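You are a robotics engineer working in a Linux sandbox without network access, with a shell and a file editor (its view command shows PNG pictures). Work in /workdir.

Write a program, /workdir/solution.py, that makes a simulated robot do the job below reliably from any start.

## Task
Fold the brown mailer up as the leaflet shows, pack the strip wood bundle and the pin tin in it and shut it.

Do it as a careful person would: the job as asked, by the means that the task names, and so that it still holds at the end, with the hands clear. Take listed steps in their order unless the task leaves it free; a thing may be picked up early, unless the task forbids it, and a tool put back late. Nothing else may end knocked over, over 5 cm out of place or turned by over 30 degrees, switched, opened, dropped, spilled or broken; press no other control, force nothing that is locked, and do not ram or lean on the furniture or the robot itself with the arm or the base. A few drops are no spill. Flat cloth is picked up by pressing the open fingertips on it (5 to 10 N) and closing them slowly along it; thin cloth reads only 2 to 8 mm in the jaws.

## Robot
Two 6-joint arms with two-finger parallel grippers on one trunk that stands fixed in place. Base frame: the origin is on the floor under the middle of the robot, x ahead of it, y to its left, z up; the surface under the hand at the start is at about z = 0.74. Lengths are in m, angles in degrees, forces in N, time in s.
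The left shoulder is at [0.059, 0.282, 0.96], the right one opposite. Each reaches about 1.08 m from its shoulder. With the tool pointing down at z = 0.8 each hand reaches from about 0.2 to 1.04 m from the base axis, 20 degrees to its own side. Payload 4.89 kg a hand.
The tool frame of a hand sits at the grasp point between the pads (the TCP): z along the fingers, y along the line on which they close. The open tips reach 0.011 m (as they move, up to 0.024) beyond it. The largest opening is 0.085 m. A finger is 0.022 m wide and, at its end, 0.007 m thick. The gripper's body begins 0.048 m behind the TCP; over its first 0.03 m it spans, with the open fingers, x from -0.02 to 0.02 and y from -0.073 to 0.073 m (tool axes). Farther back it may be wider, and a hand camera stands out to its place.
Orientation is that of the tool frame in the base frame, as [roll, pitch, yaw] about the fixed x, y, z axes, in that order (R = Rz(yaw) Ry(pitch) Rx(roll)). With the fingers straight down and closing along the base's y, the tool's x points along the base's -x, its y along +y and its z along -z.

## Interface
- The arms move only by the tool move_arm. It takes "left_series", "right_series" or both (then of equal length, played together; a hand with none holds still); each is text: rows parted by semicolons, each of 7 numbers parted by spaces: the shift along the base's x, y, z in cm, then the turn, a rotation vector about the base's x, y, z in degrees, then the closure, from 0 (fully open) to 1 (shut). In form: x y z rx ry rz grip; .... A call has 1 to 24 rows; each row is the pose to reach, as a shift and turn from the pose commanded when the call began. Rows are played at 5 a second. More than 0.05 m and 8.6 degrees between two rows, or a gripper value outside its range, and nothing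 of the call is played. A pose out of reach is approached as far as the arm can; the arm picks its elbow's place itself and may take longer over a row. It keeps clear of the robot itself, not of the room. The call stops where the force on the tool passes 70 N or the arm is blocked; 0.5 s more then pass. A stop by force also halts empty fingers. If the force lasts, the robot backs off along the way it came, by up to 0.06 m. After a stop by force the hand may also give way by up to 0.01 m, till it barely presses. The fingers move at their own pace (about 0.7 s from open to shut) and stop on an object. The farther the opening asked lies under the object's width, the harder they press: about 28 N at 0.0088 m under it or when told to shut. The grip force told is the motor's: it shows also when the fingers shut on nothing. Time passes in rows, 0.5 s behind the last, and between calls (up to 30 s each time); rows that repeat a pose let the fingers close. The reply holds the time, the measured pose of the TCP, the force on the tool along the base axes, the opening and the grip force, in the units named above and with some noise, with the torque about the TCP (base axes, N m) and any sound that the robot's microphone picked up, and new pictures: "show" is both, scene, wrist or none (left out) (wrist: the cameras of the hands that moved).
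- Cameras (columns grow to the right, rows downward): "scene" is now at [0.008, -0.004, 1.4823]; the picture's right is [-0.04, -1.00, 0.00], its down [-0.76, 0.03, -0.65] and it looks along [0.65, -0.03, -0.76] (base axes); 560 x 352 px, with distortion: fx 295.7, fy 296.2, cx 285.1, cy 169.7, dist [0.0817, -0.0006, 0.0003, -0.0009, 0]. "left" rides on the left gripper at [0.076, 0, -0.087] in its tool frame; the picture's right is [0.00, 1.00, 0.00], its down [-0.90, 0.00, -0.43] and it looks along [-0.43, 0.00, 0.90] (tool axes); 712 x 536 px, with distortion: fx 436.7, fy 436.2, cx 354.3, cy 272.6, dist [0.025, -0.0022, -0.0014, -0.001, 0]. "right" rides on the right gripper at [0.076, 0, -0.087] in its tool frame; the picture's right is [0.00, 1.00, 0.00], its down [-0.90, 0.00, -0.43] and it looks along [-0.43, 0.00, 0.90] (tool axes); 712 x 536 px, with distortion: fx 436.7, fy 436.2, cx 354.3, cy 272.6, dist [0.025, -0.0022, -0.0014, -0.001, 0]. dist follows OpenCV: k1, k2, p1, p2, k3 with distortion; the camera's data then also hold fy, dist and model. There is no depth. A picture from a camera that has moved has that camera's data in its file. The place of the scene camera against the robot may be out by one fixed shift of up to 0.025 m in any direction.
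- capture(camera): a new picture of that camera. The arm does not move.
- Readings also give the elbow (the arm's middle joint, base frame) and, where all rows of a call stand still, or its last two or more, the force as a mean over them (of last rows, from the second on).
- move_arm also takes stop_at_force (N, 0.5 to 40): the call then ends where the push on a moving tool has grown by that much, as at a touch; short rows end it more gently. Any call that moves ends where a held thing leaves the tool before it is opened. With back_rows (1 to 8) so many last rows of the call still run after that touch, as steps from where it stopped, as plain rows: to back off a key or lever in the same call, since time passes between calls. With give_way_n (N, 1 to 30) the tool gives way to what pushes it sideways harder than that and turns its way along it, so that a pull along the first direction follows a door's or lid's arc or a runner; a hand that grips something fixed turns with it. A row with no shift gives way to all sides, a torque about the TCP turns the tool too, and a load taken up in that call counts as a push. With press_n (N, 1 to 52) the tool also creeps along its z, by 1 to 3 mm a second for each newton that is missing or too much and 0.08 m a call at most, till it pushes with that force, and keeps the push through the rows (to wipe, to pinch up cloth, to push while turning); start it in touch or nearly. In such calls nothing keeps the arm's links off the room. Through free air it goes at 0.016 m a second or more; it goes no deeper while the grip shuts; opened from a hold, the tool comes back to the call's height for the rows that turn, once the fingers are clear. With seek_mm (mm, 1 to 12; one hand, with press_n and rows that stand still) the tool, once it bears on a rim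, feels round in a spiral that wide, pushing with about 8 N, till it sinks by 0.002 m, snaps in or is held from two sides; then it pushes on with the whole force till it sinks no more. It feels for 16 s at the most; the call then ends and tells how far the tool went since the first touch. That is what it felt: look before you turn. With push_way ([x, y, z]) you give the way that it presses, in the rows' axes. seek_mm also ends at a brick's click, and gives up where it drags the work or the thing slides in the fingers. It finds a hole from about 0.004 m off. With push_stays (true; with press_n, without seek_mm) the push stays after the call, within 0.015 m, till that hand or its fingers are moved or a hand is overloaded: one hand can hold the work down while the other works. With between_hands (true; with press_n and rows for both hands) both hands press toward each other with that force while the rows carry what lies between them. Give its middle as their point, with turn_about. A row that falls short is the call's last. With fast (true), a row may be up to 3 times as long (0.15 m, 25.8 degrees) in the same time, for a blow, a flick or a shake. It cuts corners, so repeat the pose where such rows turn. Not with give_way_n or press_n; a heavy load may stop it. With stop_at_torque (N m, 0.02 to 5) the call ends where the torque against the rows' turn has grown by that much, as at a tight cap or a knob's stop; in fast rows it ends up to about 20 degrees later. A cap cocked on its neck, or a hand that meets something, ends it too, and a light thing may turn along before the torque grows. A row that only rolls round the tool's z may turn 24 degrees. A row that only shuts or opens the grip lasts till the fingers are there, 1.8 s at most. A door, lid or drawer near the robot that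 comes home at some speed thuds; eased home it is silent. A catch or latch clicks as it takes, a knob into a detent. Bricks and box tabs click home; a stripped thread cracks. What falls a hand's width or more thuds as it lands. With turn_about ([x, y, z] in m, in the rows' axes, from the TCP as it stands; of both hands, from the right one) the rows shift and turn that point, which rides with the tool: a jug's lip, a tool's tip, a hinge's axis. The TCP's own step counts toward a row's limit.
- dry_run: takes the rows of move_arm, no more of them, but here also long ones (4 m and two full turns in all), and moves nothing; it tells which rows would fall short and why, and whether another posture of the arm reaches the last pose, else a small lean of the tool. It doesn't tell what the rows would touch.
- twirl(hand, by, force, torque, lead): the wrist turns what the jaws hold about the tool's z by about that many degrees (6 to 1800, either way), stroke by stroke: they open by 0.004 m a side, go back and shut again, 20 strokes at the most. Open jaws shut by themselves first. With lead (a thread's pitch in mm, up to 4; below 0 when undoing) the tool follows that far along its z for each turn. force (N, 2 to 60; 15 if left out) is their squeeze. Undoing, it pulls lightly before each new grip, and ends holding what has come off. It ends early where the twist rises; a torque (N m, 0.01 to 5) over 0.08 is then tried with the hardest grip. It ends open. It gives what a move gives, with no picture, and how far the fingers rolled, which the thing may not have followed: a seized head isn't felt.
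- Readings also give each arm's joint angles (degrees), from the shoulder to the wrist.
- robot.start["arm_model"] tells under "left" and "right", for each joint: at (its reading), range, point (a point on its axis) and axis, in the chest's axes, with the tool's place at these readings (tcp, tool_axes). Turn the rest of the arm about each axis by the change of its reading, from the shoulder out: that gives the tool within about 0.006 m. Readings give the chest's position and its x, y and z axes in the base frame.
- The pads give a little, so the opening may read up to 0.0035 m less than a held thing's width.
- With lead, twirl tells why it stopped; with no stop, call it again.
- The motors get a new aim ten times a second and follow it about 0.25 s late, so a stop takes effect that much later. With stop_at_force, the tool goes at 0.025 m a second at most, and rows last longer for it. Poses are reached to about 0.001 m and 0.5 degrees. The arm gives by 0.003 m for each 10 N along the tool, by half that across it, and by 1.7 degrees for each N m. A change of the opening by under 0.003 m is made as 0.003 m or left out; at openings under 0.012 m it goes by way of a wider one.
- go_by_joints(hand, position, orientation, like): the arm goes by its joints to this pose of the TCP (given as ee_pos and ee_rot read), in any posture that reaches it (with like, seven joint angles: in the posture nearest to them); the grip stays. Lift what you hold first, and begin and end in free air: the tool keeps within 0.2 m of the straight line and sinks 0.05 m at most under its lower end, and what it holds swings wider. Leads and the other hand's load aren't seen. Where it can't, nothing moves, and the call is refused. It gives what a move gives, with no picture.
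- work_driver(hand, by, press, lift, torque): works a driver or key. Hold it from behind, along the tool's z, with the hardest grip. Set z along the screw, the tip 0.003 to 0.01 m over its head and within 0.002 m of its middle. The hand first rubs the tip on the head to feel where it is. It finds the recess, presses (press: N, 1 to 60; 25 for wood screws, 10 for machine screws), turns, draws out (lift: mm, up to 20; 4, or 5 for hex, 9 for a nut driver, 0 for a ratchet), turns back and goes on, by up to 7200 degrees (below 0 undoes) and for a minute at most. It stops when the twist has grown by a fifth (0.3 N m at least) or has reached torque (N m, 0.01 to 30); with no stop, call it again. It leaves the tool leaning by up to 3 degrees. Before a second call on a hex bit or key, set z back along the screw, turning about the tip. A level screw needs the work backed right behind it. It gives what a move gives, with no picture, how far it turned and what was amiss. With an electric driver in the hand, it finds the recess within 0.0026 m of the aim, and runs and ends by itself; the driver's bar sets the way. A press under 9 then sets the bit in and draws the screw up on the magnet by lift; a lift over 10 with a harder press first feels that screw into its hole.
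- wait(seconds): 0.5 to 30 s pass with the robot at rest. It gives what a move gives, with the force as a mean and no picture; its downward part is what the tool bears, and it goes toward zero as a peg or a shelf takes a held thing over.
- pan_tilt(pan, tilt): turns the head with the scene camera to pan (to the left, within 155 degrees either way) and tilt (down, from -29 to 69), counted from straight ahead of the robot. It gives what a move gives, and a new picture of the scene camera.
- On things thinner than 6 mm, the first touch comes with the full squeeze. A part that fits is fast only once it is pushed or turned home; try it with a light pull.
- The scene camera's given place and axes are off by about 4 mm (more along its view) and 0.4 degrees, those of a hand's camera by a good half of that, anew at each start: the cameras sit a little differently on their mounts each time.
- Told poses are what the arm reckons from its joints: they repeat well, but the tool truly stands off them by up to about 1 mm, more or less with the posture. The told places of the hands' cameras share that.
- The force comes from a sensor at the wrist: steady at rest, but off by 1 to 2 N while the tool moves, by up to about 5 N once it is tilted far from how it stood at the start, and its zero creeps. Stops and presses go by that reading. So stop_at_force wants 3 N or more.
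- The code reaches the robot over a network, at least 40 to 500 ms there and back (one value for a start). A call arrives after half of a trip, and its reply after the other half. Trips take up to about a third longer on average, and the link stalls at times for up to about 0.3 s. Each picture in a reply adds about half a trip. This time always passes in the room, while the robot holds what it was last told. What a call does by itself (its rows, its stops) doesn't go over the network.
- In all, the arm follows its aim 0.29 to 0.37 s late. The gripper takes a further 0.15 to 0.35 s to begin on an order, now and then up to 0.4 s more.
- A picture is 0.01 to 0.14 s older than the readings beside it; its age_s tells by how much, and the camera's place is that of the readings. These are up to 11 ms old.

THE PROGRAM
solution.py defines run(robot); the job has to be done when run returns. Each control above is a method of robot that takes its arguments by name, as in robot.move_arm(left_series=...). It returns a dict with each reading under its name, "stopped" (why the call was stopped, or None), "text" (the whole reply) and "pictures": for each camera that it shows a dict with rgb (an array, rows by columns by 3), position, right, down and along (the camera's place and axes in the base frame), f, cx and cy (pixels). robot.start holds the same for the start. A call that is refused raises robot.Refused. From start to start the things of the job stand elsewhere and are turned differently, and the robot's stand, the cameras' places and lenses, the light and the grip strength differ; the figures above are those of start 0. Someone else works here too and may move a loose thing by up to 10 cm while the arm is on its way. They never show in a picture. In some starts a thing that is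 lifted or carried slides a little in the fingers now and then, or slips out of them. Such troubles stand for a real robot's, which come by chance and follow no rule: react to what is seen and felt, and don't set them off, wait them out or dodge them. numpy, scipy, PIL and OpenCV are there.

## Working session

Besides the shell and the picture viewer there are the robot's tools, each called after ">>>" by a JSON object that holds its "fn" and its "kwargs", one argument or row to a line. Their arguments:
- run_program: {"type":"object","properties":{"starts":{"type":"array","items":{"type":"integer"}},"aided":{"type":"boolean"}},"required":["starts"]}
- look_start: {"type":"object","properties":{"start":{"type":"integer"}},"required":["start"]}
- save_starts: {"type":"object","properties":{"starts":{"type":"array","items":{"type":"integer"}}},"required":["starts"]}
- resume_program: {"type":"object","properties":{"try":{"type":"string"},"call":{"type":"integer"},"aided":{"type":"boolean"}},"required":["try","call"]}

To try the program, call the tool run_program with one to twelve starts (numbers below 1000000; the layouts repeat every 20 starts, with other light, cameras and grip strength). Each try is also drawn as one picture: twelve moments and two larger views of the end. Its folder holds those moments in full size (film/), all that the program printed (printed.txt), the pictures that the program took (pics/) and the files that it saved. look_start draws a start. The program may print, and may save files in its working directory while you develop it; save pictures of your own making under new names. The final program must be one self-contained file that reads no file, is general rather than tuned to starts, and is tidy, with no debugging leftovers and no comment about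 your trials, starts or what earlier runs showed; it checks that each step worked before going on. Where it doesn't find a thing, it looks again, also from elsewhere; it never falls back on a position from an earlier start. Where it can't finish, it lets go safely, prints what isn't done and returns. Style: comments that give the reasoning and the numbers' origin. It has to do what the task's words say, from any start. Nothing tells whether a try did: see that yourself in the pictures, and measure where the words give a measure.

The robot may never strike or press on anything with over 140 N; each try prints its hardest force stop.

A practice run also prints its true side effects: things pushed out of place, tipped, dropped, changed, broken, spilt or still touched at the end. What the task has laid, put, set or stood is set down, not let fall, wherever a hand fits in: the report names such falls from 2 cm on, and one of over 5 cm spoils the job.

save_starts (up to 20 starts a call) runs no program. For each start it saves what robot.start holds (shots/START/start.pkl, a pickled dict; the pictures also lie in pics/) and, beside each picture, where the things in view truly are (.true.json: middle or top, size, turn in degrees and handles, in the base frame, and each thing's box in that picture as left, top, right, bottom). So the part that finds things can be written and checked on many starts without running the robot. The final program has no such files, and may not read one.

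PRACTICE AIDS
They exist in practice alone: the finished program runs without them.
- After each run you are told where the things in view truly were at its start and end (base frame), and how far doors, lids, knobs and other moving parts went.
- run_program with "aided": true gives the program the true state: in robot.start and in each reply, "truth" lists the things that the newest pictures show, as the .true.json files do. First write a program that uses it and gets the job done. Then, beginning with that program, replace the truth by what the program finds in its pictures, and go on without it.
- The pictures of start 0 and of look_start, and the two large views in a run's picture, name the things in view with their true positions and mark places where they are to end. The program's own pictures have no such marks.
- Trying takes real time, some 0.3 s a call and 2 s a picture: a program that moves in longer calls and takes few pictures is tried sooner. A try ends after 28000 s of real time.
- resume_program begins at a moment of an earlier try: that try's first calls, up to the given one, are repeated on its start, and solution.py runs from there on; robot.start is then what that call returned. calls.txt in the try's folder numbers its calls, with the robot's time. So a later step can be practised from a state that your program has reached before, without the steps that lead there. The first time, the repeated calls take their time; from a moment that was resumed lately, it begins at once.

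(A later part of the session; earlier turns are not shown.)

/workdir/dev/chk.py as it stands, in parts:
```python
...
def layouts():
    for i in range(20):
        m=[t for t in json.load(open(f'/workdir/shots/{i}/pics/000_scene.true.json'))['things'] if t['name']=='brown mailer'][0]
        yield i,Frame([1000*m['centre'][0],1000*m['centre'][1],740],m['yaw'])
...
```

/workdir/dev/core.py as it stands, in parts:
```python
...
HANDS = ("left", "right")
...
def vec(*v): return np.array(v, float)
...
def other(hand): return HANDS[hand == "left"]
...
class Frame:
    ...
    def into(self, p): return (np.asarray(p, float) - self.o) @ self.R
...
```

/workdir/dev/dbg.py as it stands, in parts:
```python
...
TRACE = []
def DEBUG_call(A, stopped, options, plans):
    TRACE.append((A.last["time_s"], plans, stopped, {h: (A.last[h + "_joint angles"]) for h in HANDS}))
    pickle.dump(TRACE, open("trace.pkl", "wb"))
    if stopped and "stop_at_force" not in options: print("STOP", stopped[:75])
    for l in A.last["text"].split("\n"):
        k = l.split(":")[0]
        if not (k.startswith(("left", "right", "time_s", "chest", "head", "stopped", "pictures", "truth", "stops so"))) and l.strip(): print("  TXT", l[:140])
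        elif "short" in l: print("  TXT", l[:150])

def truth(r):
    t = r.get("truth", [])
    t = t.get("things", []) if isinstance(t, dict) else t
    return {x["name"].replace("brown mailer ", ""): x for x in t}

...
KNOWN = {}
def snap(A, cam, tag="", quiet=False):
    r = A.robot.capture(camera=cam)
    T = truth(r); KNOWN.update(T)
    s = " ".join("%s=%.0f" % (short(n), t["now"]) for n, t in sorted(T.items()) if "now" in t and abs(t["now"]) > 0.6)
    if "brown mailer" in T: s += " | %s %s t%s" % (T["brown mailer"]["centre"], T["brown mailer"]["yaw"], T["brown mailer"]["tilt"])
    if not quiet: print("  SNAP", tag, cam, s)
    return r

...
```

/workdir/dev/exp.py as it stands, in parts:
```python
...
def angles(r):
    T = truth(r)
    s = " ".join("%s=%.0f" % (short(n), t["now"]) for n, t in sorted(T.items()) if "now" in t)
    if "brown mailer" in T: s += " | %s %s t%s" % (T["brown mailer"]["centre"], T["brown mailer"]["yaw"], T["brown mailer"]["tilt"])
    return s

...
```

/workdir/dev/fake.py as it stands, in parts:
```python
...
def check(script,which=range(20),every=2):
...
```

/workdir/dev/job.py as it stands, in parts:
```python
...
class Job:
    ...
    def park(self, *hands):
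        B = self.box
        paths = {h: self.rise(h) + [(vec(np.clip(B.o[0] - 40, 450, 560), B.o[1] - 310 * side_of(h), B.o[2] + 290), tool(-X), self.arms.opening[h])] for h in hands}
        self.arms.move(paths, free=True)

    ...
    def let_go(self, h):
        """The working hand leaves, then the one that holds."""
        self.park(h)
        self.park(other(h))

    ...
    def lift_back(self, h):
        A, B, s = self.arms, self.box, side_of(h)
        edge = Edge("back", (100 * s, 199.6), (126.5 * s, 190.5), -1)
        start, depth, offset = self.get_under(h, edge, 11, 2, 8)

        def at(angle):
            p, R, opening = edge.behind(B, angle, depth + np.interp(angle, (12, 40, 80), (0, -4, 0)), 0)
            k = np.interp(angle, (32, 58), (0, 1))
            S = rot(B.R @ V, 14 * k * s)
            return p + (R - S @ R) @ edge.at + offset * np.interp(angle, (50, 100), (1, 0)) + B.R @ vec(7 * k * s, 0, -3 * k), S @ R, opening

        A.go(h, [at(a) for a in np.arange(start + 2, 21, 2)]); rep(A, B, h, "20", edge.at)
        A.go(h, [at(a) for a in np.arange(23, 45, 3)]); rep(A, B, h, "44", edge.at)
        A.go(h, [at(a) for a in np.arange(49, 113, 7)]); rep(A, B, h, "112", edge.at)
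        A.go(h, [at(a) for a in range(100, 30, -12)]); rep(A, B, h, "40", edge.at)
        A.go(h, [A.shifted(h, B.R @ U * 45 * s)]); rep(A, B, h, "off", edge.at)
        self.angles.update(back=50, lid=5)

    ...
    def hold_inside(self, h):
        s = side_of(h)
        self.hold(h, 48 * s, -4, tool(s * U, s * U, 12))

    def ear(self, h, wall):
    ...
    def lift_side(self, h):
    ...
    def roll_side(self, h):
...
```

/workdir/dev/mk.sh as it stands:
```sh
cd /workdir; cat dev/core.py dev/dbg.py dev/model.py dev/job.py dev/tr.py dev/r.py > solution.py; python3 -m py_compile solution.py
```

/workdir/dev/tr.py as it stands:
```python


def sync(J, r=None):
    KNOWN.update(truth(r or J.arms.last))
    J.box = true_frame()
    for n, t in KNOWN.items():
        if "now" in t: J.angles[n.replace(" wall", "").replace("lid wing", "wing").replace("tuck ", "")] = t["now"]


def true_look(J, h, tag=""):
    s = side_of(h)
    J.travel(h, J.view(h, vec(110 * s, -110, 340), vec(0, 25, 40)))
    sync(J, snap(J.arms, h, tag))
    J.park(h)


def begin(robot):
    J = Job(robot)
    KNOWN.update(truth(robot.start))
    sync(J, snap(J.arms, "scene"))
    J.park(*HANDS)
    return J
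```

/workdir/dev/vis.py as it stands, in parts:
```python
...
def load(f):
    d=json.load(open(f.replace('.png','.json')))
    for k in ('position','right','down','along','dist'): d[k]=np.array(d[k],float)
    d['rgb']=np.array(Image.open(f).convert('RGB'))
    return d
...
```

>>> {"fn": "run_program", "kwargs": {
  "starts": [4,14],
  "aided": true
}}

```text
start 4: the program ran to its end; ended at 115 s after 45 calls; force stops 0; side effects: none; picture: runs/021_start4/film.png
truly, at the start (base frame, m): brown mailer middle [0.635, -0.137, 0.741], turned -92.0 degrees; strip wood bundle middle [0.724, 0.182, 0.749], turned 26.0 degrees; brown mailer inside top [0.639, -0.137, 0.743], turned -92.0 degrees; pin tin middle [0.698, -0.461, 0.749], turned -95.0 degrees; brown mailer left inner wall middle [0.643, 0.056, 0.741], turned to -0.0 degrees (shut 90.0, open 0.0); brown mailer left wall top middle [0.641, 0.023, 0.741], turned to -0.0 degrees (shut 90.0, open 0.0); brown mailer left outer wall middle [0.64, -0.011, 0.741], turned to -0.0 degrees (shut 90.0, open 0.0); brown mailer left back ear middle [0.72, -0.025, 0.741], turned to 0.0 degrees (shut 90.0, open 0.0); brown mailer left front ear middle [0.559, -0.019, 0.741], turned to -0.0 degrees (shut 90.0, open 0.0); brown mailer right inner wall middle [0.628, -0.33, 0.741], turned to -0.0 degrees (shut 90.0, open 0.0); brown mailer right wall top middle [0.63, -0.298, 0.741], turned to -0.0 degrees (shut 90.0, open 0.0); brown mailer right outer wall middle [0.631, -0.264, 0.741], turned to -0.0 degrees (shut 90.0, open 0.0); brown mailer left lid wing middle [0.802, -0.037, 0.741], turned to 0.0 degrees (shut 90.0, open 0.0); brown mailer right front ear middle [0.551, -0.249, 0.741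], turned to -0.0 degrees (shut 90.0, open 0.0); brown mailer right back ear middle [0.712, -0.255, 0.741], turned to 0.0 degrees (shut 90.0, open 0.0); brown mailer back wall middle [0.718, -0.14, 0.741], turned to -0.0 degrees (shut 90.0, open 0.0)
truly, at the end (base frame, m): brown mailer middle [0.637, -0.138, 0.741], turned -91.0 degrees; strip wood bundle middle [0.724, 0.182, 0.749], turned 26.0 degrees; brown mailer inside top [0.641, -0.138, 0.743], turned -91.0 degrees; pin tin middle [0.698, -0.461, 0.749], turned -95.0 degrees; brown mailer left inner wall middle [0.641, 0.055, 0.742], turned to -0.0 degrees (shut 90.0, open 0.0); brown mailer right inner wall middle [0.634, -0.331, 0.742], turned to -0.0 degrees (shut 90.0, open 0.0); brown mailer left front ear middle [0.572, -0.027, 0.77], turned to -39.4 degrees (shut 90.0, open 0.0); brown mailer right lid wing middle [0.73, -0.247, 0.839], turned to 3.3 degrees (shut 90.0, open 0.0); brown mailer left lid wing middle [0.735, -0.033, 0.838], turned to 0.0 degrees (shut 90.0, open 0.0); brown mailer left wall top middle [0.64, 0.022, 0.742], turned to -0.0 degrees (shut 90.0, open 0.0); brown mailer right front ear middle [0.568, -0.247, 0.77], turned to -38.9 degrees (shut 90.0, open 0.0); brown mailer right wall top middle [0.634, -0.298, 0.742], turned to -0.0 degrees (shut 90.0, open 0.0); brown mailer left outer wall middle [0.64, -0.011, 0.742], turned to 0.0 degrees (shut 90.0, open 0.0); brown mailer right outer wall middle [0.635, -0.264, 0.742], turned to 0.0 degrees (shut 90.0, open 0.0); brown mailer left back ear middle [0.709, -0.029, 0.768], turned to -38.0 degrees (shut 90.0, open 0.0); brown mailer right back ear middle [0.705, -0.249, 0.768], turned to -38.0 degrees (shut 90.0, open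 0.0)
truly, parts that move: brown mailer left inner wall turns from 90 (shut) to 0 (open) degrees: -0 at the start, -0 to -0 on the way, -0 at the end; brown mailer left wall top turns from 90 (shut) to 0 (open) degrees: -0 at the start, -0 to -0 on the way, -0 at the end; brown mailer left outer wall turns from 90 (shut) to 0 (open) degrees: -0 at the start, -0 to 0.1 on the way, 0 at the end; brown mailer left back ear turns from 90 (shut) to 0 (open) degrees: 0 at the start, -78 to 0.1 on the way, -38 at the end; brown mailer left front ear turns from 90 (shut) to 0 (open) degrees: -0 at the start, -78.9 to -0 on the way, -39.4 at the end; brown mailer right inner wall turns from 90 (shut) to 0 (open) degrees: -0 at the start, -0 to -0 on the way, -0 at the end; brown mailer right wall top turns from 90 (shut) to 0 (open) degrees: -0 at the start, -0 to -0 on the way, -0 at the end; brown mailer right outer wall turns from 90 (shut) to 0 (open) degrees: -0 at the start, -0 to -0 on the way, 0 at the end
  SNAP  scene  | [0.635, -0.137, 0.741] -92.0 t0
hold    l 8.1 21.8 4.7 F -6.2 -11.0 37.2 
floor 0.4
edge    r 63.7 -109.6 0.4 F 2.5 -9.3 3.3 
walked  r 42.0 -106.9 0.2 F 2.3 -8.2 -1.8 FW=8
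   angle 11.4 depth 10.9 offset [-0.   3.9  0.4]
40      r 42.0 -105.4 31.4 F -0.8 -3.2 -3.1 FW=40
167     r 60.5 -9.8 22.2 F -0.8 -9.5 18.8 FW=155 LFE=-52 RFE=-52
folded  r 60.8 -7.3 16.5 F -1.3 -13.8 24.2 FW=162 LFE=-79 RFE=-77
STOP stopped in row 4 (right hand): the held thing left the tool; the commanded 
hold    l 0.5 -17.9 5.5 F -8.5 -8.3 36.5 
floor 0.7
edge    r 93.8 203.0 1.0 F 1.0 8.2 -0.3 
walked  r 114.5 195.5 3.1 F 4.4 7.3 -0.6 BW=3 LID=3 RLW=-3
   angle 8.3 depth 20.4 offset [0.3 2.5 1.9]
20      r 112.5 190.2 32.1 F 3.7 5.6 -0.6 BW=12 LID=9 RLW=2
44      r 112.2 159.4 84.4 F -1.7 3.8 0.6 BW=34 LID=13 RLW=4
112     r 112.6 7.0 114.7 F -2.5 8.5 1.7 BW=109 LID=2 RLW=16 TF=-1
40      r 111.4 164.7 77.0 F -0.4 0.3 0.1 BW=48 LID=1 RLW=3 TF=-1
off     r 156.6 164.7 77.7 F -0.8 0.4 0.2 BW=48 LID=1 RLW=3
down    r 24.2 263.2 59.9 F -0.6 -0.2 -0.4 BW=48 LID=1 RLW=3 TF=-1
corner  r 25.0 102.8 14.4 F -1.6 3.3 -1.1 BW=64 LID=1 RLW=3 TF=-1
100     r 24.8 53.1 52.0 F -2.8 5.8 -2.0 BW=93 LID=1 RLW=3 TF=-1
168     r 24.6 11.5 30.6 F -3.1 22.9 22.0 BW=149 LBE=-31 LID=-63 RBE=-31 RLW=3 TF=-1
folded  r 24.5 7.2 21.9 F -3.4 19.2 24.8 BW=161 LBE=-78 LID=-78 RBE=-78 RLW=3 TF=-1
holder  l 0.4 -18.6 5.5 F -5.9 -6.9 38.5 BW=161 LBE=-78 LID=-78 RBE=-78 RLW=3 TF=-1
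  SNAP  right BW=81 FW=87 LFE=-39 LID=-35 RBE=-38 RFE=-39 RLW=3 TF=-1 | [0.637, -0.138, 0.741] -91.0 t0

start 14: the program ran to its end; ended at 116 s after 45 calls; force stops 0; side effects: none; picture: runs/021_start14/film.png
truly, at the start (base frame, m): brown mailer middle [0.428, -0.046, 0.741], turned -94.0 degrees; strip wood bundle middle [0.559, 0.225, 0.749], turned -21.0 degrees; brown mailer inside top [0.432, -0.046, 0.743], turned -94.0 degrees; pin tin middle [0.482, -0.398, 0.749], turned -116.0 degrees; brown mailer left back ear middle [0.516, 0.064, 0.741], turned to 0.0 degrees (shut 90.0, open 0.0); brown mailer left lid wing middle [0.597, 0.05, 0.741], turned to 0.0 degrees (shut 90.0, open 0.0); brown mailer left wall top middle [0.439, 0.114, 0.741], turned to -0.0 degrees (shut 90.0, open 0.0); brown mailer left inner wall middle [0.441, 0.147, 0.741], turned to -0.0 degrees (shut 90.0, open 0.0); brown mailer left outer wall middle [0.436, 0.081, 0.741], turned to -0.0 degrees (shut 90.0, open 0.0); brown mailer back wall middle [0.51, -0.051, 0.741], turned to -0.0 degrees (shut 90.0, open 0.0); brown mailer lid middle [0.59, -0.057, 0.741], turned to -0.0 degrees (shut 90.0, open 0.0); brown mailer left front ear middle [0.355, 0.075, 0.741], turned to -0.0 degrees (shut 90.0, open 0.0); brown mailer tuck flap middle [0.666, -0.062, 0.741], turned to -0.0 degrees (shut 90.0, open 0.0); brown mailer right inner wall middle [0.414, -0.239, 0.741], turned to -0.0 degrees (shut 90.0, open 0.0); brown mailer right lid wing middle [0.582, -0.163, 0.741], turned to 0.0 degrees (shut 90.0, open 0.0); brown mailer right back ear middle [0.5, -0.166, 0.741], turned to 0.0 degrees (shut 90.0, open 0.0)
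truly, at the end (base frame, m): brown mailer middle [0.429, -0.046, 0.741], turned -93.0 degrees; strip wood bundle middle [0.559, 0.225, 0.749], turned -21.0 degrees; brown mailer inside top [0.433, -0.047, 0.743], turned -93.0 degrees; pin tin middle [0.482, -0.398, 0.749], turned -116.0 degrees; brown mailer right lid wing middle [0.518, -0.158, 0.839], turned to 4.8 degrees (shut 90.0, open 0.0); brown mailer left lid wing middle [0.53, 0.055, 0.838], turned to 0.0 degrees (shut 90.0, open 0.0); brown mailer left inner wall middle [0.439, 0.147, 0.742], turned to -0.0 degrees (shut 90.0, open 0.0); brown mailer right inner wall middle [0.42, -0.239, 0.742], turned to -0.0 degrees (shut 90.0, open 0.0); brown mailer left wall top middle [0.438, 0.114, 0.742], turned to -0.0 degrees (shut 90.0, open 0.0); brown mailer right wall top middle [0.421, -0.206, 0.742], turned to -0.0 degrees (shut 90.0, open 0.0); brown mailer right back ear middle [0.494, -0.16, 0.768], turned to -38.8 degrees (shut 90.0, open 0.0); brown mailer left front ear middle [0.368, 0.067, 0.77], turned to -39.7 degrees (shut 90.0, open 0.0); brown mailer left back ear middle [0.505, 0.06, 0.768], turned to -38.8 degrees (shut 90.0, open 0.0); brown mailer left outer wall middle [0.436, 0.08, 0.742], turned to 0.0 degrees (shut 90.0, open 0.0); brown mailer right front ear middle [0.357, -0.153, 0.77], turned to -39.0 degrees (shut 90.0, open 0.0); brown mailer right outer wall middle [0.423, -0.173, 0.742], turned to 0.0 degrees (shut 90.0, open 0.0)
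truly, parts that move: brown mailer left back ear turns from 90 (shut) to 0 (open) degrees: 0 at the start, -78.9 to 0.1 on the way, -38.8 at the end; brown mailer left lid wing turns from 90 (shut) to 0 (open) degrees: 0 at the start, 0 to 0 on the way, 0 at the end; brown mailer left wall top turns from 90 (shut) to 0 (open) degrees: -0 at the start, -0 to -0 on the way, -0 at the end; brown mailer left inner wall turns from 90 (shut) to 0 (open) degrees: -0 at the start, -0 to -0 on the way, -0 at the end; brown mailer left outer wall turns from 90 (shut) to 0 (open) degrees: -0 at the start, -0 to 0.1 on the way, 0 at the end; brown mailer back wall turns from 90 (shut) to 0 (open) degrees: -0 at the start, -0 to 161.6 on the way, 81.5 at the end; brown mailer lid turns from 90 (shut) to 0 (open) degrees: -0 at the start, -78.8 to 13.6 on the way, -35.1 at the end; brown mailer left front ear turns from 90 (shut) to 0 (open) degrees: -0 at the start, -78.9 to -0 on the way, -39.7 at the end
  SNAP  scene  | [0.428, -0.046, 0.741] -94.0 t0
hold    l 8.4 21.9 4.6 F -2.9 -9.9 36.0 
floor 0.3
edge    r 64.3 -110.5 0.4 F 1.7 -7.9 1.5 
walked  r 42.7 -108.8 0.5 F 1.8 -9.1 -0.7 FW=8
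   angle 11.4 depth 10.9 offset [-0.   2.1  0.3]
40      r 42.5 -108.7 30.5 F 0.4 -3.8 -2.5 FW=38
167     r 61.0 -10.5 20.1 F -1.8 -6.2 15.1 FW=157 LFE=-62 RFE=-62
folded  r 61.0 -9.0 16.2 F -1.6 -11.3 24.0 FW=162 LFE=-79 RFE=-77
STOP stopped in row 4 (right hand): the held thing left the tool; the commanded 
hold    l 0.2 -17.1 4.9 F -7.8 -5.5 37.8 
floor 0.4
edge    r 93.8 201.4 0.4 F 3.0 9.4 -0.1 
walked  r 113.8 194.4 1.7 F 3.0 6.8 0.2 BW=3 LID=3 RLW=-3
   angle 8.3 depth 20.4 offset [-0.1  1.3  1.6]
20      r 112.3 189.0 31.9 F 3.5 6.5 0.2 BW=11 LID=10
44      r 111.8 158.2 84.4 F -0.5 5.1 1.6 BW=34 LID=14 RLW=3
112     r 112.9 6.3 113.8 F -1.3 7.8 -0.1 BW=108 LID=2 RLW=18
40      r 111.3 163.1 76.8 F -0.5 -0.2 -0.1 BW=48 LID=1 RLW=5
off     r 156.5 163.4 76.4 F -0.6 0.2 -0.3 BW=48 LID=1 RLW=5
down    r 24.6 262.5 59.5 F 0.1 -0.1 -0.2 BW=48 LID=1 RLW=5
corner  r 24.5 102.8 14.6 F 1.6 0.2 -1.9 BW=64 LID=1 RLW=5
100     r 24.8 53.3 52.0 F 1.3 2.3 -2.4 BW=92 LID=1 RLW=5
168     r 24.8 11.5 29.9 F 1.3 15.6 23.6 BW=149 LBE=-33 LID=-64 RBE=-33 RLW=5
folded  r 25.1 7.2 21.3 F 3.8 13.0 28.5 BW=162 LBE=-79 LID=-79 RBE=-79 RLW=5
holder  l 1.0 -17.0 5.3 F -5.8 -4.8 37.2 BW=162 LBE=-79 LID=-79 RBE=-79 RLW=5
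  SNAP  right BW=82 FW=88 LFE=-40 LID=-35 RBE=-39 RFE=-39 RLW=5 | [0.429, -0.046, 0.741] -93.0 t0
```

```bash
cd /workdir
sed -i 's/np.arange(49, 113, 7)\]); rep(A, B, h, "112"/np.arange(50, 107, 7)]); rep(A, B, h, "106"/; s/for a in range(100, 30, -12)\]); rep(A, B, h, "40"/for a in range(96, 30, -12)]); rep(A, B, h, "40"/' dev/job.py
cat >> dev/tr.py <<'EOF'


def again(robot, **angles):
    J = Job(robot)
    J.angles.update(angles)
    sync(J, snap(J.arms, "scene"))
    for h in HANDS:
        if J.arms.opening[h] < 3: J.arms.opening[h] = 0
    return J
EOF
cat > dev/r.py <<'EOF'

def run(robot):
    global WATCH
    J = again(robot)
    WATCH = ("ear", "front wall", "back wall")
    for h in ("right", "left"):
        J.hold_inside(other(h))
        J.ear(h, "front")
        J.ear(h, "back")
        J.let_go(h)
        sync(J, snap(J.arms, "scene"))
    true_look(J, "right")
EOF
sh dev/mk.sh
cat > tmp/c2.py <<'EOF'
exec(open('/workdir/dev/fake.py').read())
def script(J):
    A=J.arms; J.angles={'front':87,'back':81,'lid':-35,**{h+' '+w+' ear':-39 for h in HANDS for w in ('front','back')}}
    for h in HANDS:
        A.tag='hold'; J.hold_inside(other(h))
        A.tag=h+' fear'; J.ear(h,'front')
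        A.tag=h+' bear'; J.ear(h,'back')
        A.tag=h+' lift'; J.lift_side(h)
        A.tag=h+' roll'; J.roll_side(h)
        A.tag='letgo'; J.let_go(h)
check(script,every=3)
EOF
python3 tmp/c2.py
```

```text
park         elbow 85@0,85@1,85@2 limit 80@12 sing 90@0 low 382@3 arms 454@0
hold         elbow 67@8,68@10,73@2 limit 55@10 sing 78@12 low 118@11 arms 273@0
left fear    elbow 48@10,66@0,69@8 limit 49@10 sing 48@4 low 90@9 arms 143@6
left bear    elbow -1@0,-1@8,-1@10 limit 35@8 sing 38@4 low 66@6 arms 143@17
left lift    elbow -1@10,29@0,44@8 limit 38@10 sing 44@15 low 112@15 arms 138@9
left roll    elbow 25@10,51@0,64@8 limit 38@10 sing 60@15 low 135@10 arms 55@18
letgo        elbow 63@8,65@10,70@17 limit -282@12 sing 78@12 low 151@9 arms 66@10
right fear   elbow -1@12,85@18,104@0 limit -99@12 sing 48@16 low -249@12 arms 143@13
right bear   elbow 36@18,70@19,80@4 limit -293@12 sing 38@9 low -250@12 arms 143@11
right lift   elbow 60@18,84@19,93@4 limit -323@12 sing 44@16 low 112@13 arms 119@10
right roll   elbow 71@18,82@10,93@19 limit -330@12 sing 60@16 low 135@18 arms 50@10
```

>>> {"fn": "resume_program", "kwargs": {
  "try": "021_start4",
  "call": 45,
  "aided": true
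}}

```text
start 4: the program ran to its end; ended at 192 s after 28 calls; force stops 3, the hardest at 82 N; side effects: none; picture: runs/022_start4/film.png
truly, at the start (base frame, m): brown mailer middle [0.635, -0.137, 0.741], turned -92.0 degrees; strip wood bundle middle [0.724, 0.182, 0.749], turned 26.0 degrees; brown mailer inside top [0.639, -0.137, 0.743], turned -92.0 degrees; pin tin middle [0.698, -0.461, 0.749], turned -95.0 degrees; brown mailer left inner wall middle [0.643, 0.056, 0.741], turned to -0.0 degrees (shut 90.0, open 0.0); brown mailer left wall top middle [0.641, 0.023, 0.741], turned to -0.0 degrees (shut 90.0, open 0.0); brown mailer left outer wall middle [0.64, -0.011, 0.741], turned to -0.0 degrees (shut 90.0, open 0.0); brown mailer left back ear middle [0.72, -0.025, 0.741], turned to 0.0 degrees (shut 90.0, open 0.0); brown mailer left front ear middle [0.559, -0.019, 0.741], turned to -0.0 degrees (shut 90.0, open 0.0); brown mailer right inner wall middle [0.628, -0.33, 0.741], turned to -0.0 degrees (shut 90.0, open 0.0); brown mailer right wall top middle [0.63, -0.298, 0.741], turned to -0.0 degrees (shut 90.0, open 0.0); brown mailer right outer wall middle [0.631, -0.264, 0.741], turned to -0.0 degrees (shut 90.0, open 0.0); brown mailer left lid wing middle [0.802, -0.037, 0.741], turned to 0.0 degrees (shut 90.0, open 0.0); brown mailer right front ear middle [0.551, -0.249, 0.741], turned to -0.0 degrees (shut 90.0, open 0.0); brown mailer right back ear middle [0.712, -0.255, 0.741], turned to 0.0 degrees (shut 90.0, open 0.0); brown mailer back wall middle [0.718, -0.14, 0.741], turned to -0.0 degrees (shut 90.0, open 0.0)
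truly, at the end (base frame, m): brown mailer middle [0.613, -0.117, 0.741], turned -99.0 degrees; strip wood bundle middle [0.692, 0.175, 0.749], turned 1.0 degrees; brown mailer inside top [0.617, -0.118, 0.743], turned -99.0 degrees; pin tin middle [0.698, -0.461, 0.749], turned -95.0 degrees; brown mailer right lid wing middle [0.694, -0.238, 0.835], turned to 0.9 degrees (shut 90.0, open 0.0); brown mailer right inner wall middle [0.583, -0.308, 0.742], turned to 0.0 degrees (shut 90.0, open 0.0); brown mailer right wall top middle [0.589, -0.275, 0.742], turned to -0.0 degrees (shut 90.0, open 0.0); brown mailer right front ear middle [0.528, -0.216, 0.768], turned to -35.8 degrees (shut 90.0, open 0.0); brown mailer right back ear middle [0.664, -0.238, 0.768], turned to -32.5 degrees (shut 90.0, open 0.0); brown mailer right outer wall middle [0.594, -0.242, 0.742], turned to 0.0 degrees (shut 90.0, open 0.0); brown mailer left inner wall middle [0.643, 0.074, 0.742], turned to 0.0 degrees (shut 90.0, open 0.0); brown mailer left wall top middle [0.638, 0.041, 0.742], turned to 0.0 degrees (shut 90.0, open 0.0); brown mailer left front ear middle [0.594, -0.018, 0.774], turned to 84.9 degrees (shut 90.0, open 0.0); brown mailer left lid wing middle [0.726, -0.027, 0.837], turned to 7.8 degrees (shut 90.0, open 0.0); brown mailer left outer wall middle [0.633, 0.008, 0.742], turned to 0.0 degrees (shut 90.0, open 0.0); brown mailer tuck flap middle [0.768, -0.141, 0.886], turned to -0.8 degrees (shut 90.0, open 0.0)
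truly, parts that move: brown mailer left inner wall turns from 90 (shut) to 0 (open) degrees: -0 at the start, -0 to -0 on the way, 0 at the end; brown mailer left wall top turns from 90 (shut) to 0 (open) degrees: -0 at the start, -0 to -0 on the way, 0 at the end; brown mailer left outer wall turns from 90 (shut) to 0 (open) degrees: -0 at the start, -0 to 0.1 on the way, 0 at the end; brown mailer left back ear turns from 90 (shut) to 0 (open) degrees: 0 at the start, -78 to 1.6 on the way, -11.6 at the end; brown mailer left front ear turns from 90 (shut) to 0 (open) degrees: -0 at the start, -78.9 to 165.5 on the way, 84.9 at the end; brown mailer right inner wall turns from 90 (shut) to 0 (open) degrees: -0 at the start, -0 to -0 on the way, 0 at the end; brown mailer right wall top turns from 90 (shut) to 0 (open) degrees: -0 at the start, -0 to -0 on the way, -0 at the end; brown mailer right outer wall turns from 90 (shut) to 0 (open) degrees: -0 at the start, -0 to -0 on the way, 0 at the end
  SNAP  scene LBE=-38 LFE=-39 RBE=-38 RFE=-39 RLW=3 | [0.637, -0.138, 0.741] -91.0 t0
hold    l -48.5 -3.6 4.9 F -3.4 -6.2 24.8 BW=81 FW=87 LBE=-38 LFE=-39 RBE=-38 RFE=-39
STOP stopped in row 11 (right hand): the force on the tool passed its limit at 7
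at ear  r 143.9 -91.4 4.2 F -1.3 0.1 7.0 BW=80 FW=87 LBE=-38 LFE=-39 RFE=-39
folded  r 62.8 -68.0 12.8 F -1.4 1.4 0.8 BW=79 FW=81 LBE=-36 LFE=-39 RBE=-36 RFE=-43
left    r 169.8 -67.0 71.0 F -2.3 0.2 0.2 BW=79 FW=81 LBE=-36 LFE=-39 RFE=-40
STOP stopped in row 11 (right hand): the force on the tool passed its limit at 7
at ear  r 159.5 92.6 5.3 F -1.5 0.7 4.6 BW=79 FW=81 LBE=-36 LFE=-39 RBE=-36
folded  r 60.5 69.2 13.7 F -1.2 0.3 1.3 BW=79 FW=81 LBE=-36 LFE=-39 RBE=-33 RFE=-39
left    r 171.6 67.0 69.0 F -2.2 0.7 0.2 BW=79 FW=81 LBE=-36 LFE=-39 RBE=-32 RFE=-39
  SNAP  scene FW=81 LBE=-36 LFE=-39 LID=-36 RLW=1 TF=-1 | [0.626, -0.062, 0.741] -97.0 t0
hold    r 47.8 -3.4 4.4 F 1.8 -5.8 25.4 BW=79 FW=81 LBE=-36 LFE=-39 RBE=-32 RFE=-39
at ear  l -117.2 -104.2 17.7 F -1.2 1.0 0.1 BW=79 FW=81 LFE=-39 RBE=-32 RFE=-39
folded  l -63.8 -34.6 23.6 F -1.9 2.1 -0.2 BW=79 FW=80 LBE=-36 LFE=166 RBE=-32 RFE=-39
left    l -169.2 -33.4 75.0 F -1.2 0.7 0.2 BW=79 FW=80 LFE=85 RBE=-32 RFE=-39
STOP stopped in row 10 (left hand): the force on the tool passed its limit at 82
at ear  l -140.1 99.9 3.7 F -0.4 -2.1 6.0 BW=79 FW=80 LBE=-36 RBE=-32 RFE=-39
folded  l -62.6 68.7 13.2 F -1.3 0.2 -0.3 BW=88 FW=80 LBE=2 LFE=85 RBE=-32 RFE=-36
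left    l -173.4 66.9 69.6 F -1.7 0.6 -0.2 BW=81 FW=80 LBE=-12 LFE=85 RBE=-32 RFE=-36
  SNAP  scene FW=80 LFE=85 LID=-39 RBE=-32 RFE=-36 RLW=1 TF=-1 | [0.613, -0.117, 0.741] -99.0 t0
  SNAP  right BW=81 FW=80 LBE=-12 LFE=85 LLW=8 LID=-39 RBE=-32 RFE=-36 RLW=1 TF=-1 | [0.613, -0.117, 0.741] -99.0 t0
```

```bash
cd /workdir && python3 - <<'EOF'
s=open('/workdir/dev/dbg.py').read()
s=s.replace('''    pickle.dump(TRACE, open("trace.pkl", "wb"))
''','''    pickle.dump(TRACE, open("trace.pkl", "wb"))
    KNOWN.update(truth(A.last))
    if stopped and "limit" in stopped: raise SystemExit("FORCE STOP " + stopped[:90])
''')
open('/workdir/dev/dbg.py','w').write(s)
s=open('/workdir/dev/tr.py').read()
s=s.replace('''    J.angles.update(angles)
''','''    J.angles.update(angles)
    KNOWN.update(truth(robot.start))
''')
open('/workdir/dev/tr.py','w').write(s)
EOF
cat > dev/r.py <<'EOF'

def run(robot):
    global WATCH
    J = again(robot)
    print(J.angles)
    WATCH = ("ear", "front wall", "back wall")
    for h in ("right", "left"):
        J.hold_inside(other(h))
        J.ear(h, "front")
        J.ear(h, "back")
        if h == "right": J.let_go(h)
        sync(J)
    J.park("left")
    true_look(J, "left")
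    WATCH = ("left", "front wall", "back wall")
    J.lift_side("left")
    J.park("left")
    true_look(J, "left")
EOF
sh dev/mk.sh; python3 - <<'EOF'
exec(open('/workdir/dev/fake.py').read())
for i,B in layouts():
    T={t['name']:t for t in json.load(open(f'/workdir/shots/{i}/pics/000_scene.true.json'))['things']}
    o=''
    for n in ('strip wood bundle','pin tin'):
        if n in T: q=B.into(1000*vec(*T[n]['centre'])); o+=' | %s (%.0f,%.0f) r%.0f yaw %.0f'%(n[:3],q[0],q[1],np.hypot(*q[:2]),(T[n]['yaw']-B.yaw+90)%180-90)
    print(i,B.o[:2].round(),B.yaw,o)
EOF
```

```text
0 [615.   1.] -133.0  | str (-253,-105) r274 yaw 25 | pin (237,271) r360 yaw 32
1 [487. -27.] -107.0  | str (-301,-82) r312 yaw -44 | pin (305,149) r339 yaw 39
2 [ 632. -118.] -107.0  | str (-311,-53) r316 yaw -78 | pin (265,151) r305 yaw -13
3 [637. -11.] -114.0  | str (-278,-100) r296 yaw 86 | pin (258,184) r316 yaw 14
4 [ 635. -137.] -92.0  | str (-322,78) r331 yaw -62 | pin (322,74) r330 yaw -3
5 [632. -63.] -102.0  | str (-309,38) r311 yaw 26 | pin (301,102) r318 yaw 41
6 [479.  11.] -108.0  | str (-281,-39) r283 yaw -33 | pin (317,190) r369 yaw 6
7 [534. -75.] -94.0  | str (-361,45) r364 yaw -53 | pin (261,56) r267 yaw 24
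8 [ 645. -105.] -117.0  | str (-319,-99) r334 yaw -53 | pin (210,112) r238 yaw 0
9 [499. -92.] -131.0  | str (-305,-179) r354 yaw 71 | pin (171,174) r244 yaw 50
10 [698.  56.] -131.0  | str (-147,-166) r222 yaw 68 | pin (292,272) r399 yaw 28
11 [550.  -4.] -115.0  | str (-283,4) r283 yaw -70 | pin (312,194) r368 yaw -1
12 [ 428. -107.] -125.0  | str (-317,-118) r338 yaw -36 | pin (180,192) r264 yaw 3
13 [592. -23.] -120.0  | str (-187,-166) r250 yaw 72 | pin (329,214) r393 yaw 8
14 [428. -46.] -94.0  | str (-279,112) r301 yaw 73 | pin (347,78) r356 yaw -22
15 [538. -83.] -93.0  | str (-348,39) r350 yaw -35 | pin (258,94) r275 yaw 4
16 [538. -11.] -100.0  | str (-298,80) r309 yaw -50 | pin (291,106) r310 yaw 20
17 [ 595. -174.] -100.0  | str (-358,53) r361 yaw -67 | pin (238,94) r256 yaw 31
18 [580. -63.] -55.0  | str (-244,198) r314 yaw -43 | pin (292,-86) r305 yaw -41
19 [527. -79.] -65.0  | str (-283,248) r376 yaw -83 | pin (288,-27) r289 yaw -20
```

>>> {"fn": "resume_program", "kwargs": {
  "try": "021_start4",
  "call": 45,
  "aided": true
}}

```text
start 4: the program crashed; ended at 126 s after 5 calls; force stops 1, the hardest at 70 N; side effects: mailer is still touched; picture: runs/023_start4/film.png
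truly, at the start (base frame, m): brown mailer middle [0.635, -0.137, 0.741], turned -92.0 degrees; strip wood bundle middle [0.724, 0.182, 0.749], turned 26.0 degrees; brown mailer inside top [0.639, -0.137, 0.743], turned -92.0 degrees; pin tin middle [0.698, -0.461, 0.749], turned -95.0 degrees; brown mailer left inner wall middle [0.643, 0.056, 0.741], turned to -0.0 degrees (shut 90.0, open 0.0); brown mailer left wall top middle [0.641, 0.023, 0.741], turned to -0.0 degrees (shut 90.0, open 0.0); brown mailer left outer wall middle [0.64, -0.011, 0.741], turned to -0.0 degrees (shut 90.0, open 0.0); brown mailer left back ear middle [0.72, -0.025, 0.741], turned to 0.0 degrees (shut 90.0, open 0.0); brown mailer left front ear middle [0.559, -0.019, 0.741], turned to -0.0 degrees (shut 90.0, open 0.0); brown mailer right inner wall middle [0.628, -0.33, 0.741], turned to -0.0 degrees (shut 90.0, open 0.0); brown mailer right wall top middle [0.63, -0.298, 0.741], turned to -0.0 degrees (shut 90.0, open 0.0); brown mailer right outer wall middle [0.631, -0.264, 0.741], turned to -0.0 degrees (shut 90.0, open 0.0); brown mailer left lid wing middle [0.802, -0.037, 0.741], turned to 0.0 degrees (shut 90.0, open 0.0); brown mailer right front ear middle [0.551, -0.249, 0.741], turned to -0.0 degrees (shut 90.0, open 0.0); brown mailer right back ear middle [0.712, -0.255, 0.741], turned to 0.0 degrees (shut 90.0, open 0.0); brown mailer back wall middle [0.718, -0.14, 0.741], turned to -0.0 degrees (shut 90.0, open 0.0)
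truly, at the end (base frame, m): brown mailer middle [0.638, -0.138, 0.741], turned -91.0 degrees; strip wood bundle middle [0.724, 0.182, 0.749], turned 26.0 degrees; brown mailer inside top [0.642, -0.138, 0.743], turned -91.0 degrees; pin tin middle [0.698, -0.461, 0.749], turned -95.0 degrees; brown mailer right front ear middle [0.569, -0.247, 0.77], turned to -38.9 degrees (shut 90.0, open 0.0); brown mailer front wall middle [0.585, -0.137, 0.772], turned to 87.3 degrees (shut 90.0, open 0.0); brown mailer left outer wall middle [0.64, -0.011, 0.742], turned to 0.0 degrees (shut 90.0, open 0.0); brown mailer back wall middle [0.694, -0.139, 0.772], turned to 80.5 degrees (shut 90.0, open 0.0); brown mailer left front ear middle [0.573, -0.027, 0.77], turned to -39.4 degrees (shut 90.0, open 0.0); brown mailer left back ear middle [0.71, -0.029, 0.768], turned to -38.0 degrees (shut 90.0, open 0.0); brown mailer right wall top middle [0.635, -0.298, 0.742], turned to -0.0 degrees (shut 90.0, open 0.0); brown mailer right inner wall middle [0.634, -0.331, 0.742], turned to -0.0 degrees (shut 90.0, open 0.0); brown mailer right outer wall middle [0.635, -0.264, 0.742], turned to 0.0 degrees (shut 90.0, open 0.0); brown mailer left wall top middle [0.641, 0.022, 0.742], turned to -0.0 degrees (shut 90.0, open 0.0); brown mailer left lid wing middle [0.736, -0.033, 0.838], turned to 0.0 degrees (shut 90.0, open 0.0); brown mailer lid middle [0.734, -0.14, 0.838], turned to -34.6 degrees (shut 90.0, open 0.0)
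truly, parts that move: brown mailer left inner wall turns from 90 (shut) to 0 (open) degrees: -0 at the start, -0 to -0 on the way, -0 at the end; brown mailer left wall top turns from 90 (shut) to 0 (open) degrees: -0 at the start, -0 to -0 on the way, -0 at the end; brown mailer left outer wall turns from 90 (shut) to 0 (open) degrees: -0 at the start, -0 to -0 on the way, 0 at the end; brown mailer left back ear turns from 90 (shut) to 0 (open) degrees: 0 at the start, -38 to 0 on the way, -38 at the end; brown mailer left front ear turns from 90 (shut) to 0 (open) degrees: -0 at the start, -39.4 to -0 on the way, -39.4 at the end; brown mailer right inner wall turns from 90 (shut) to 0 (open) degrees: -0 at the start, -0 to -0 on the way, -0 at the end; brown mailer right wall top turns from 90 (shut) to 0 (open) degrees: -0 at the start, -0 to -0 on the way, -0 at the end; brown mailer right outer wall turns from 90 (shut) to 0 (open) degrees: -0 at the start, -0 to -0 on the way, 0 at the end
  SNAP  scene LBE=-38 LFE=-39 RBE=-38 RFE=-39 RLW=3 | [0.637, -0.138, 0.741] -91.0 t0
{'left inner': -0.0, 'right inner': -0.0, 'left front ear': -39.4, 'right wing': 3.3, 'left wing': 0.0, 'left top': -0.0, 'right front ear': -38.9, 'right top': -0.0, 'left outer': 0.0, 'right outer': 0.0, 'left back ear': -38.0, 'right back ear': -38.0}
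hold    l -48.5 -3.6 4.9 F -3.4 -6.2 24.8 BW=81 FW=87 LBE=-38 LFE=-39 RBE=-38 RFE=-39
FORCE STOP stopped in row 11 (right hand): the force on the tool passed its limit at 70 N (the readin
```

```bash
cd /workdir && python3 - <<'EOF'
s=open('/workdir/dev/tr.py').read()
s=s.replace('''        if J.arms.opening[h] < 3: J.arms.opening[h] = 0
''','''        if J.arms.opening[h] < 3: J.arms.opening[h] = 0
    KNOWN.update(truth(robot.wait(seconds=0.5)))
    sync(J)
''')
open('/workdir/dev/tr.py','w').write(s)
EOF
sed -i 's/J = again(robot)/J = again(robot, front=87, back=81, lid=-35)/; /print(J.angles)/d' dev/r.py; sh dev/mk.sh
```

```text
(no output)
```

>>> {"fn": "resume_program", "kwargs": {
  "try": "021_start4",
  "call": 45,
  "aided": true
}}

```text
start 4: the program ran to its end; ended at 230 s after 41 calls; force stops 0; side effects: mailer is still touched; picture: runs/024_start4/film.png
truly, at the start (base frame, m): brown mailer middle [0.635, -0.137, 0.741], turned -92.0 degrees; strip wood bundle middle [0.724, 0.182, 0.749], turned 26.0 degrees; brown mailer inside top [0.639, -0.137, 0.743], turned -92.0 degrees; pin tin middle [0.698, -0.461, 0.749], turned -95.0 degrees; brown mailer left inner wall middle [0.643, 0.056, 0.741], turned to -0.0 degrees (shut 90.0, open 0.0); brown mailer left wall top middle [0.641, 0.023, 0.741], turned to -0.0 degrees (shut 90.0, open 0.0); brown mailer left outer wall middle [0.64, -0.011, 0.741], turned to -0.0 degrees (shut 90.0, open 0.0); brown mailer left back ear middle [0.72, -0.025, 0.741], turned to 0.0 degrees (shut 90.0, open 0.0); brown mailer left front ear middle [0.559, -0.019, 0.741], turned to -0.0 degrees (shut 90.0, open 0.0); brown mailer right inner wall middle [0.628, -0.33, 0.741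], turned to -0.0 degrees (shut 90.0, open 0.0); brown mailer right wall top middle [0.63, -0.298, 0.741], turned to -0.0 degrees (shut 90.0, open 0.0); brown mailer right outer wall middle [0.631, -0.264, 0.741], turned to -0.0 degrees (shut 90.0, open 0.0); brown mailer left lid wing middle [0.802, -0.037, 0.741], turned to 0.0 degrees (shut 90.0, open 0.0); brown mailer right front ear middle [0.551, -0.249, 0.741], turned to -0.0 degrees (shut 90.0, open 0.0); brown mailer right back ear middle [0.712, -0.255, 0.741], turned to 0.0 degrees (shut 90.0, open 0.0); brown mailer back wall middle [0.718, -0.14, 0.741], turned to -0.0 degrees (shut 90.0, open 0.0)
truly, at the end (base frame, m): brown mailer middle [0.639, -0.138, 0.741], turned -91.0 degrees; strip wood bundle middle [0.724, 0.182, 0.749], turned 26.0 degrees; brown mailer inside top [0.643, -0.138, 0.743], turned -91.0 degrees; pin tin middle [0.698, -0.461, 0.749], turned -95.0 degrees; brown mailer right front ear middle [0.601, -0.233, 0.775], turned to 82.5 degrees (shut 90.0, open 0.0); brown mailer right back ear middle [0.676, -0.233, 0.776], turned to 84.1 degrees (shut 90.0, open 0.0); brown mailer front wall middle [0.58, -0.137, 0.771], turned to 76.8 degrees (shut 90.0, open 0.0); brown mailer right outer wall middle [0.636, -0.265, 0.742], turned to 0.0 degrees (shut 90.0, open 0.0); brown mailer back wall middle [0.7, -0.139, 0.771], turned to 71.3 degrees (shut 90.0, open 0.0); brown mailer right wall top middle [0.636, -0.298, 0.742], turned to -0.0 degrees (shut 90.0, open 0.0); brown mailer lid middle [0.75, -0.14, 0.829], turned to -34.6 degrees (shut 90.0, open 0.0); brown mailer right lid wing middle [0.747, -0.247, 0.83], turned to 3.3 degrees (shut 90.0, open 0.0); brown mailer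 right inner wall middle [0.635, -0.331, 0.742], turned to -0.0 degrees (shut 90.0, open 0.0); brown mailer left front ear middle [0.604, -0.043, 0.775], turned to 85.3 degrees (shut 90.0, open 0.0); brown mailer left back ear middle [0.68, -0.043, 0.776], turned to 81.3 degrees (shut 90.0, open 0.0); brown mailer left outer wall middle [0.641, -0.019, 0.761], turned to 40.3 degrees (shut 90.0, open 0.0)
truly, parts that move: brown mailer left inner wall turns from 90 (shut) to 0 (open) degrees: -0 at the start, -0 to 7.7 on the way, 1.4 at the end; brown mailer left wall top turns from 90 (shut) to 0 (open) degrees: -0 at the start, -0 to 8.7 on the way, 1.3 at the end; brown mailer left outer wall turns from 90 (shut) to 0 (open) degrees: -0 at the start, -0 to 87.3 on the way, 40.3 at the end; brown mailer left back ear turns from 90 (shut) to 0 (open) degrees: 0 at the start, -38 to 157.4 on the way, 81.3 at the end; brown mailer left front ear turns from 90 (shut) to 0 (open) degrees: -0 at the start, -39.4 to 164.7 on the way, 85.3 at the end; brown mailer right inner wall turns from 90 (shut) to 0 (open) degrees: -0 at the start, -0 to -0 on the way, -0 at the end; brown mailer right wall top turns from 90 (shut) to 0 (open) degrees: -0 at the start, -0 to -0 on the way, -0 at the end; brown mailer right outer wall turns from 90 (shut) to 0 (open) degrees: -0 at the start, -0 to -0 on the way, 0 at the end
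  SNAP  scene LBE=-38 LFE=-39 RBE=-38 RFE=-39 RLW=3 | [0.637, -0.138, 0.741] -91.0 t0
hold    l -48.0 -4.0 4.9 F -3.4 -6.4 25.0 BW=81 FW=87 LBE=-38 LFE=-39 RBE=-38 RFE=-39
at ear  r 118.1 -101.9 16.6 F -1.8 -0.0 0.6 BW=81 FW=87 LBE=-38 LFE=-39 RFE=-39
folded  r 64.2 -31.2 19.5 F -1.6 1.8 0.5 BW=81 FW=80 LBE=-38 LFE=-39 RBE=-38 RFE=160
left    r 168.8 -31.6 71.6 F -2.3 0.7 0.7 BW=81 FW=80 LBE=-38 LFE=-39 RFE=82
at ear  r 118.4 103.0 14.2 F -2.0 1.2 0.6 BW=81 FW=80 LBE=-38 LFE=-39 RBE=-38
folded  r 63.5 33.6 21.5 F -0.6 -1.1 0.5 BW=80 FW=80 LBE=-38 LFE=-39 RBE=163 RFE=82
left    r 172.4 32.5 69.9 F -2.2 0.7 0.4 BW=80 FW=80 LBE=-38 LFE=-39 RBE=84 RFE=82
hold    r 48.2 -3.5 4.6 F -0.4 -6.2 23.4 BW=80 FW=80 LBE=-38 LFE=-39 RBE=84 RFE=82
at ear  l -116.7 -105.3 10.3 F -1.5 0.2 0.2 BW=80 FW=80 LFE=-39 RBE=84 RFE=82
folded  l -64.0 -34.4 20.6 F -2.0 1.7 0.6 BW=80 FW=78 LBE=-38 LFE=165 RBE=84 RFE=82
left    l -169.4 -33.4 71.8 F -0.9 0.3 0.2 BW=80 FW=77 LFE=85 RBE=84 RFE=82
at ear  l -117.7 103.8 11.4 F -1.5 0.5 0.2 BW=80 FW=77 LBE=-38 RBE=84 RFE=82
folded  l -64.7 34.5 21.4 F -2.3 -0.4 0.0 BW=72 FW=77 LBE=157 LFE=85 RBE=84 RFE=82
left    l -172.4 34.1 69.7 F -1.3 0.7 -0.1 BW=71 FW=77 LBE=81 LFE=85 RBE=84 RFE=82
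  SNAP  left BW=71 FW=77 LBE=81 LFE=85 LID=-35 RBE=84 RFE=82 RLW=3 | [0.638, -0.138, 0.741] -91.0 t0
floor 1.0
edge    l -222.6 -26.0 0.9 F -5.6 0.8 -0.5 BW=71 FW=77
walked  l -220.0 0.8 3.1 F -5.7 0.7 0.5 BW=71 FW=77 LBE=81 LIW=6 LOW=3 LWT=7
   angle 10.0 depth 20.2 offset [ 0.5 -0.   1. ]
20      l -205.4 0.4 28.9 F -1.0 0.7 -0.7 BW=71 FW=77 LBE=81 LFE=85 LIW=8 LOW=12 LWT=8
44      l -180.3 -0.1 78.1 F -1.6 1.0 -0.5 BW=71 FW=77 LBE=81 LFE=85 LIW=8 LOW=36 LWT=9
92      l -92.8 0.3 108.4 F -1.2 0.2 0.7 BW=71 FW=77 LBE=88 LFE=89 LIW=6 LOW=87 LWT=7
20      l -205.8 0.1 28.8 F -1.1 0.6 0.1 BW=71 FW=77 LBE=81 LFE=85 LIW=1 LOW=40 LWT=1
  SNAP  left BW=71 FW=77 LBE=81 LFE=85 LOW=40 LID=-35 RBE=84 RFE=82 RLW=3 | [0.638, -0.138, 0.741] -91.0 t0
```

```bash
cd /workdir && tail -3 runs/024_start4/calls.txt
cat > dev/r.py <<'EOF'

def run(robot):
    global WATCH
    J = again(robot, front=77, back=71, lid=-35)
    J.angles.update({"left outer": 40, "left top": 1, "left inner": 1})
    J.arms.opening["right"] = 0
    WATCH = ("left", "front wall", "back wall")
    J.roll_side("left")
    print([l for l in J.arms.last["text"].split("\n") if "sound" in l])
    J.park("left")
    true_look(J, "left")
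EOF
sh dev/mk.sh
```

```text
84 227.5 s move_arm
85 227.6 s capture
86 229.9 s move_arm
```

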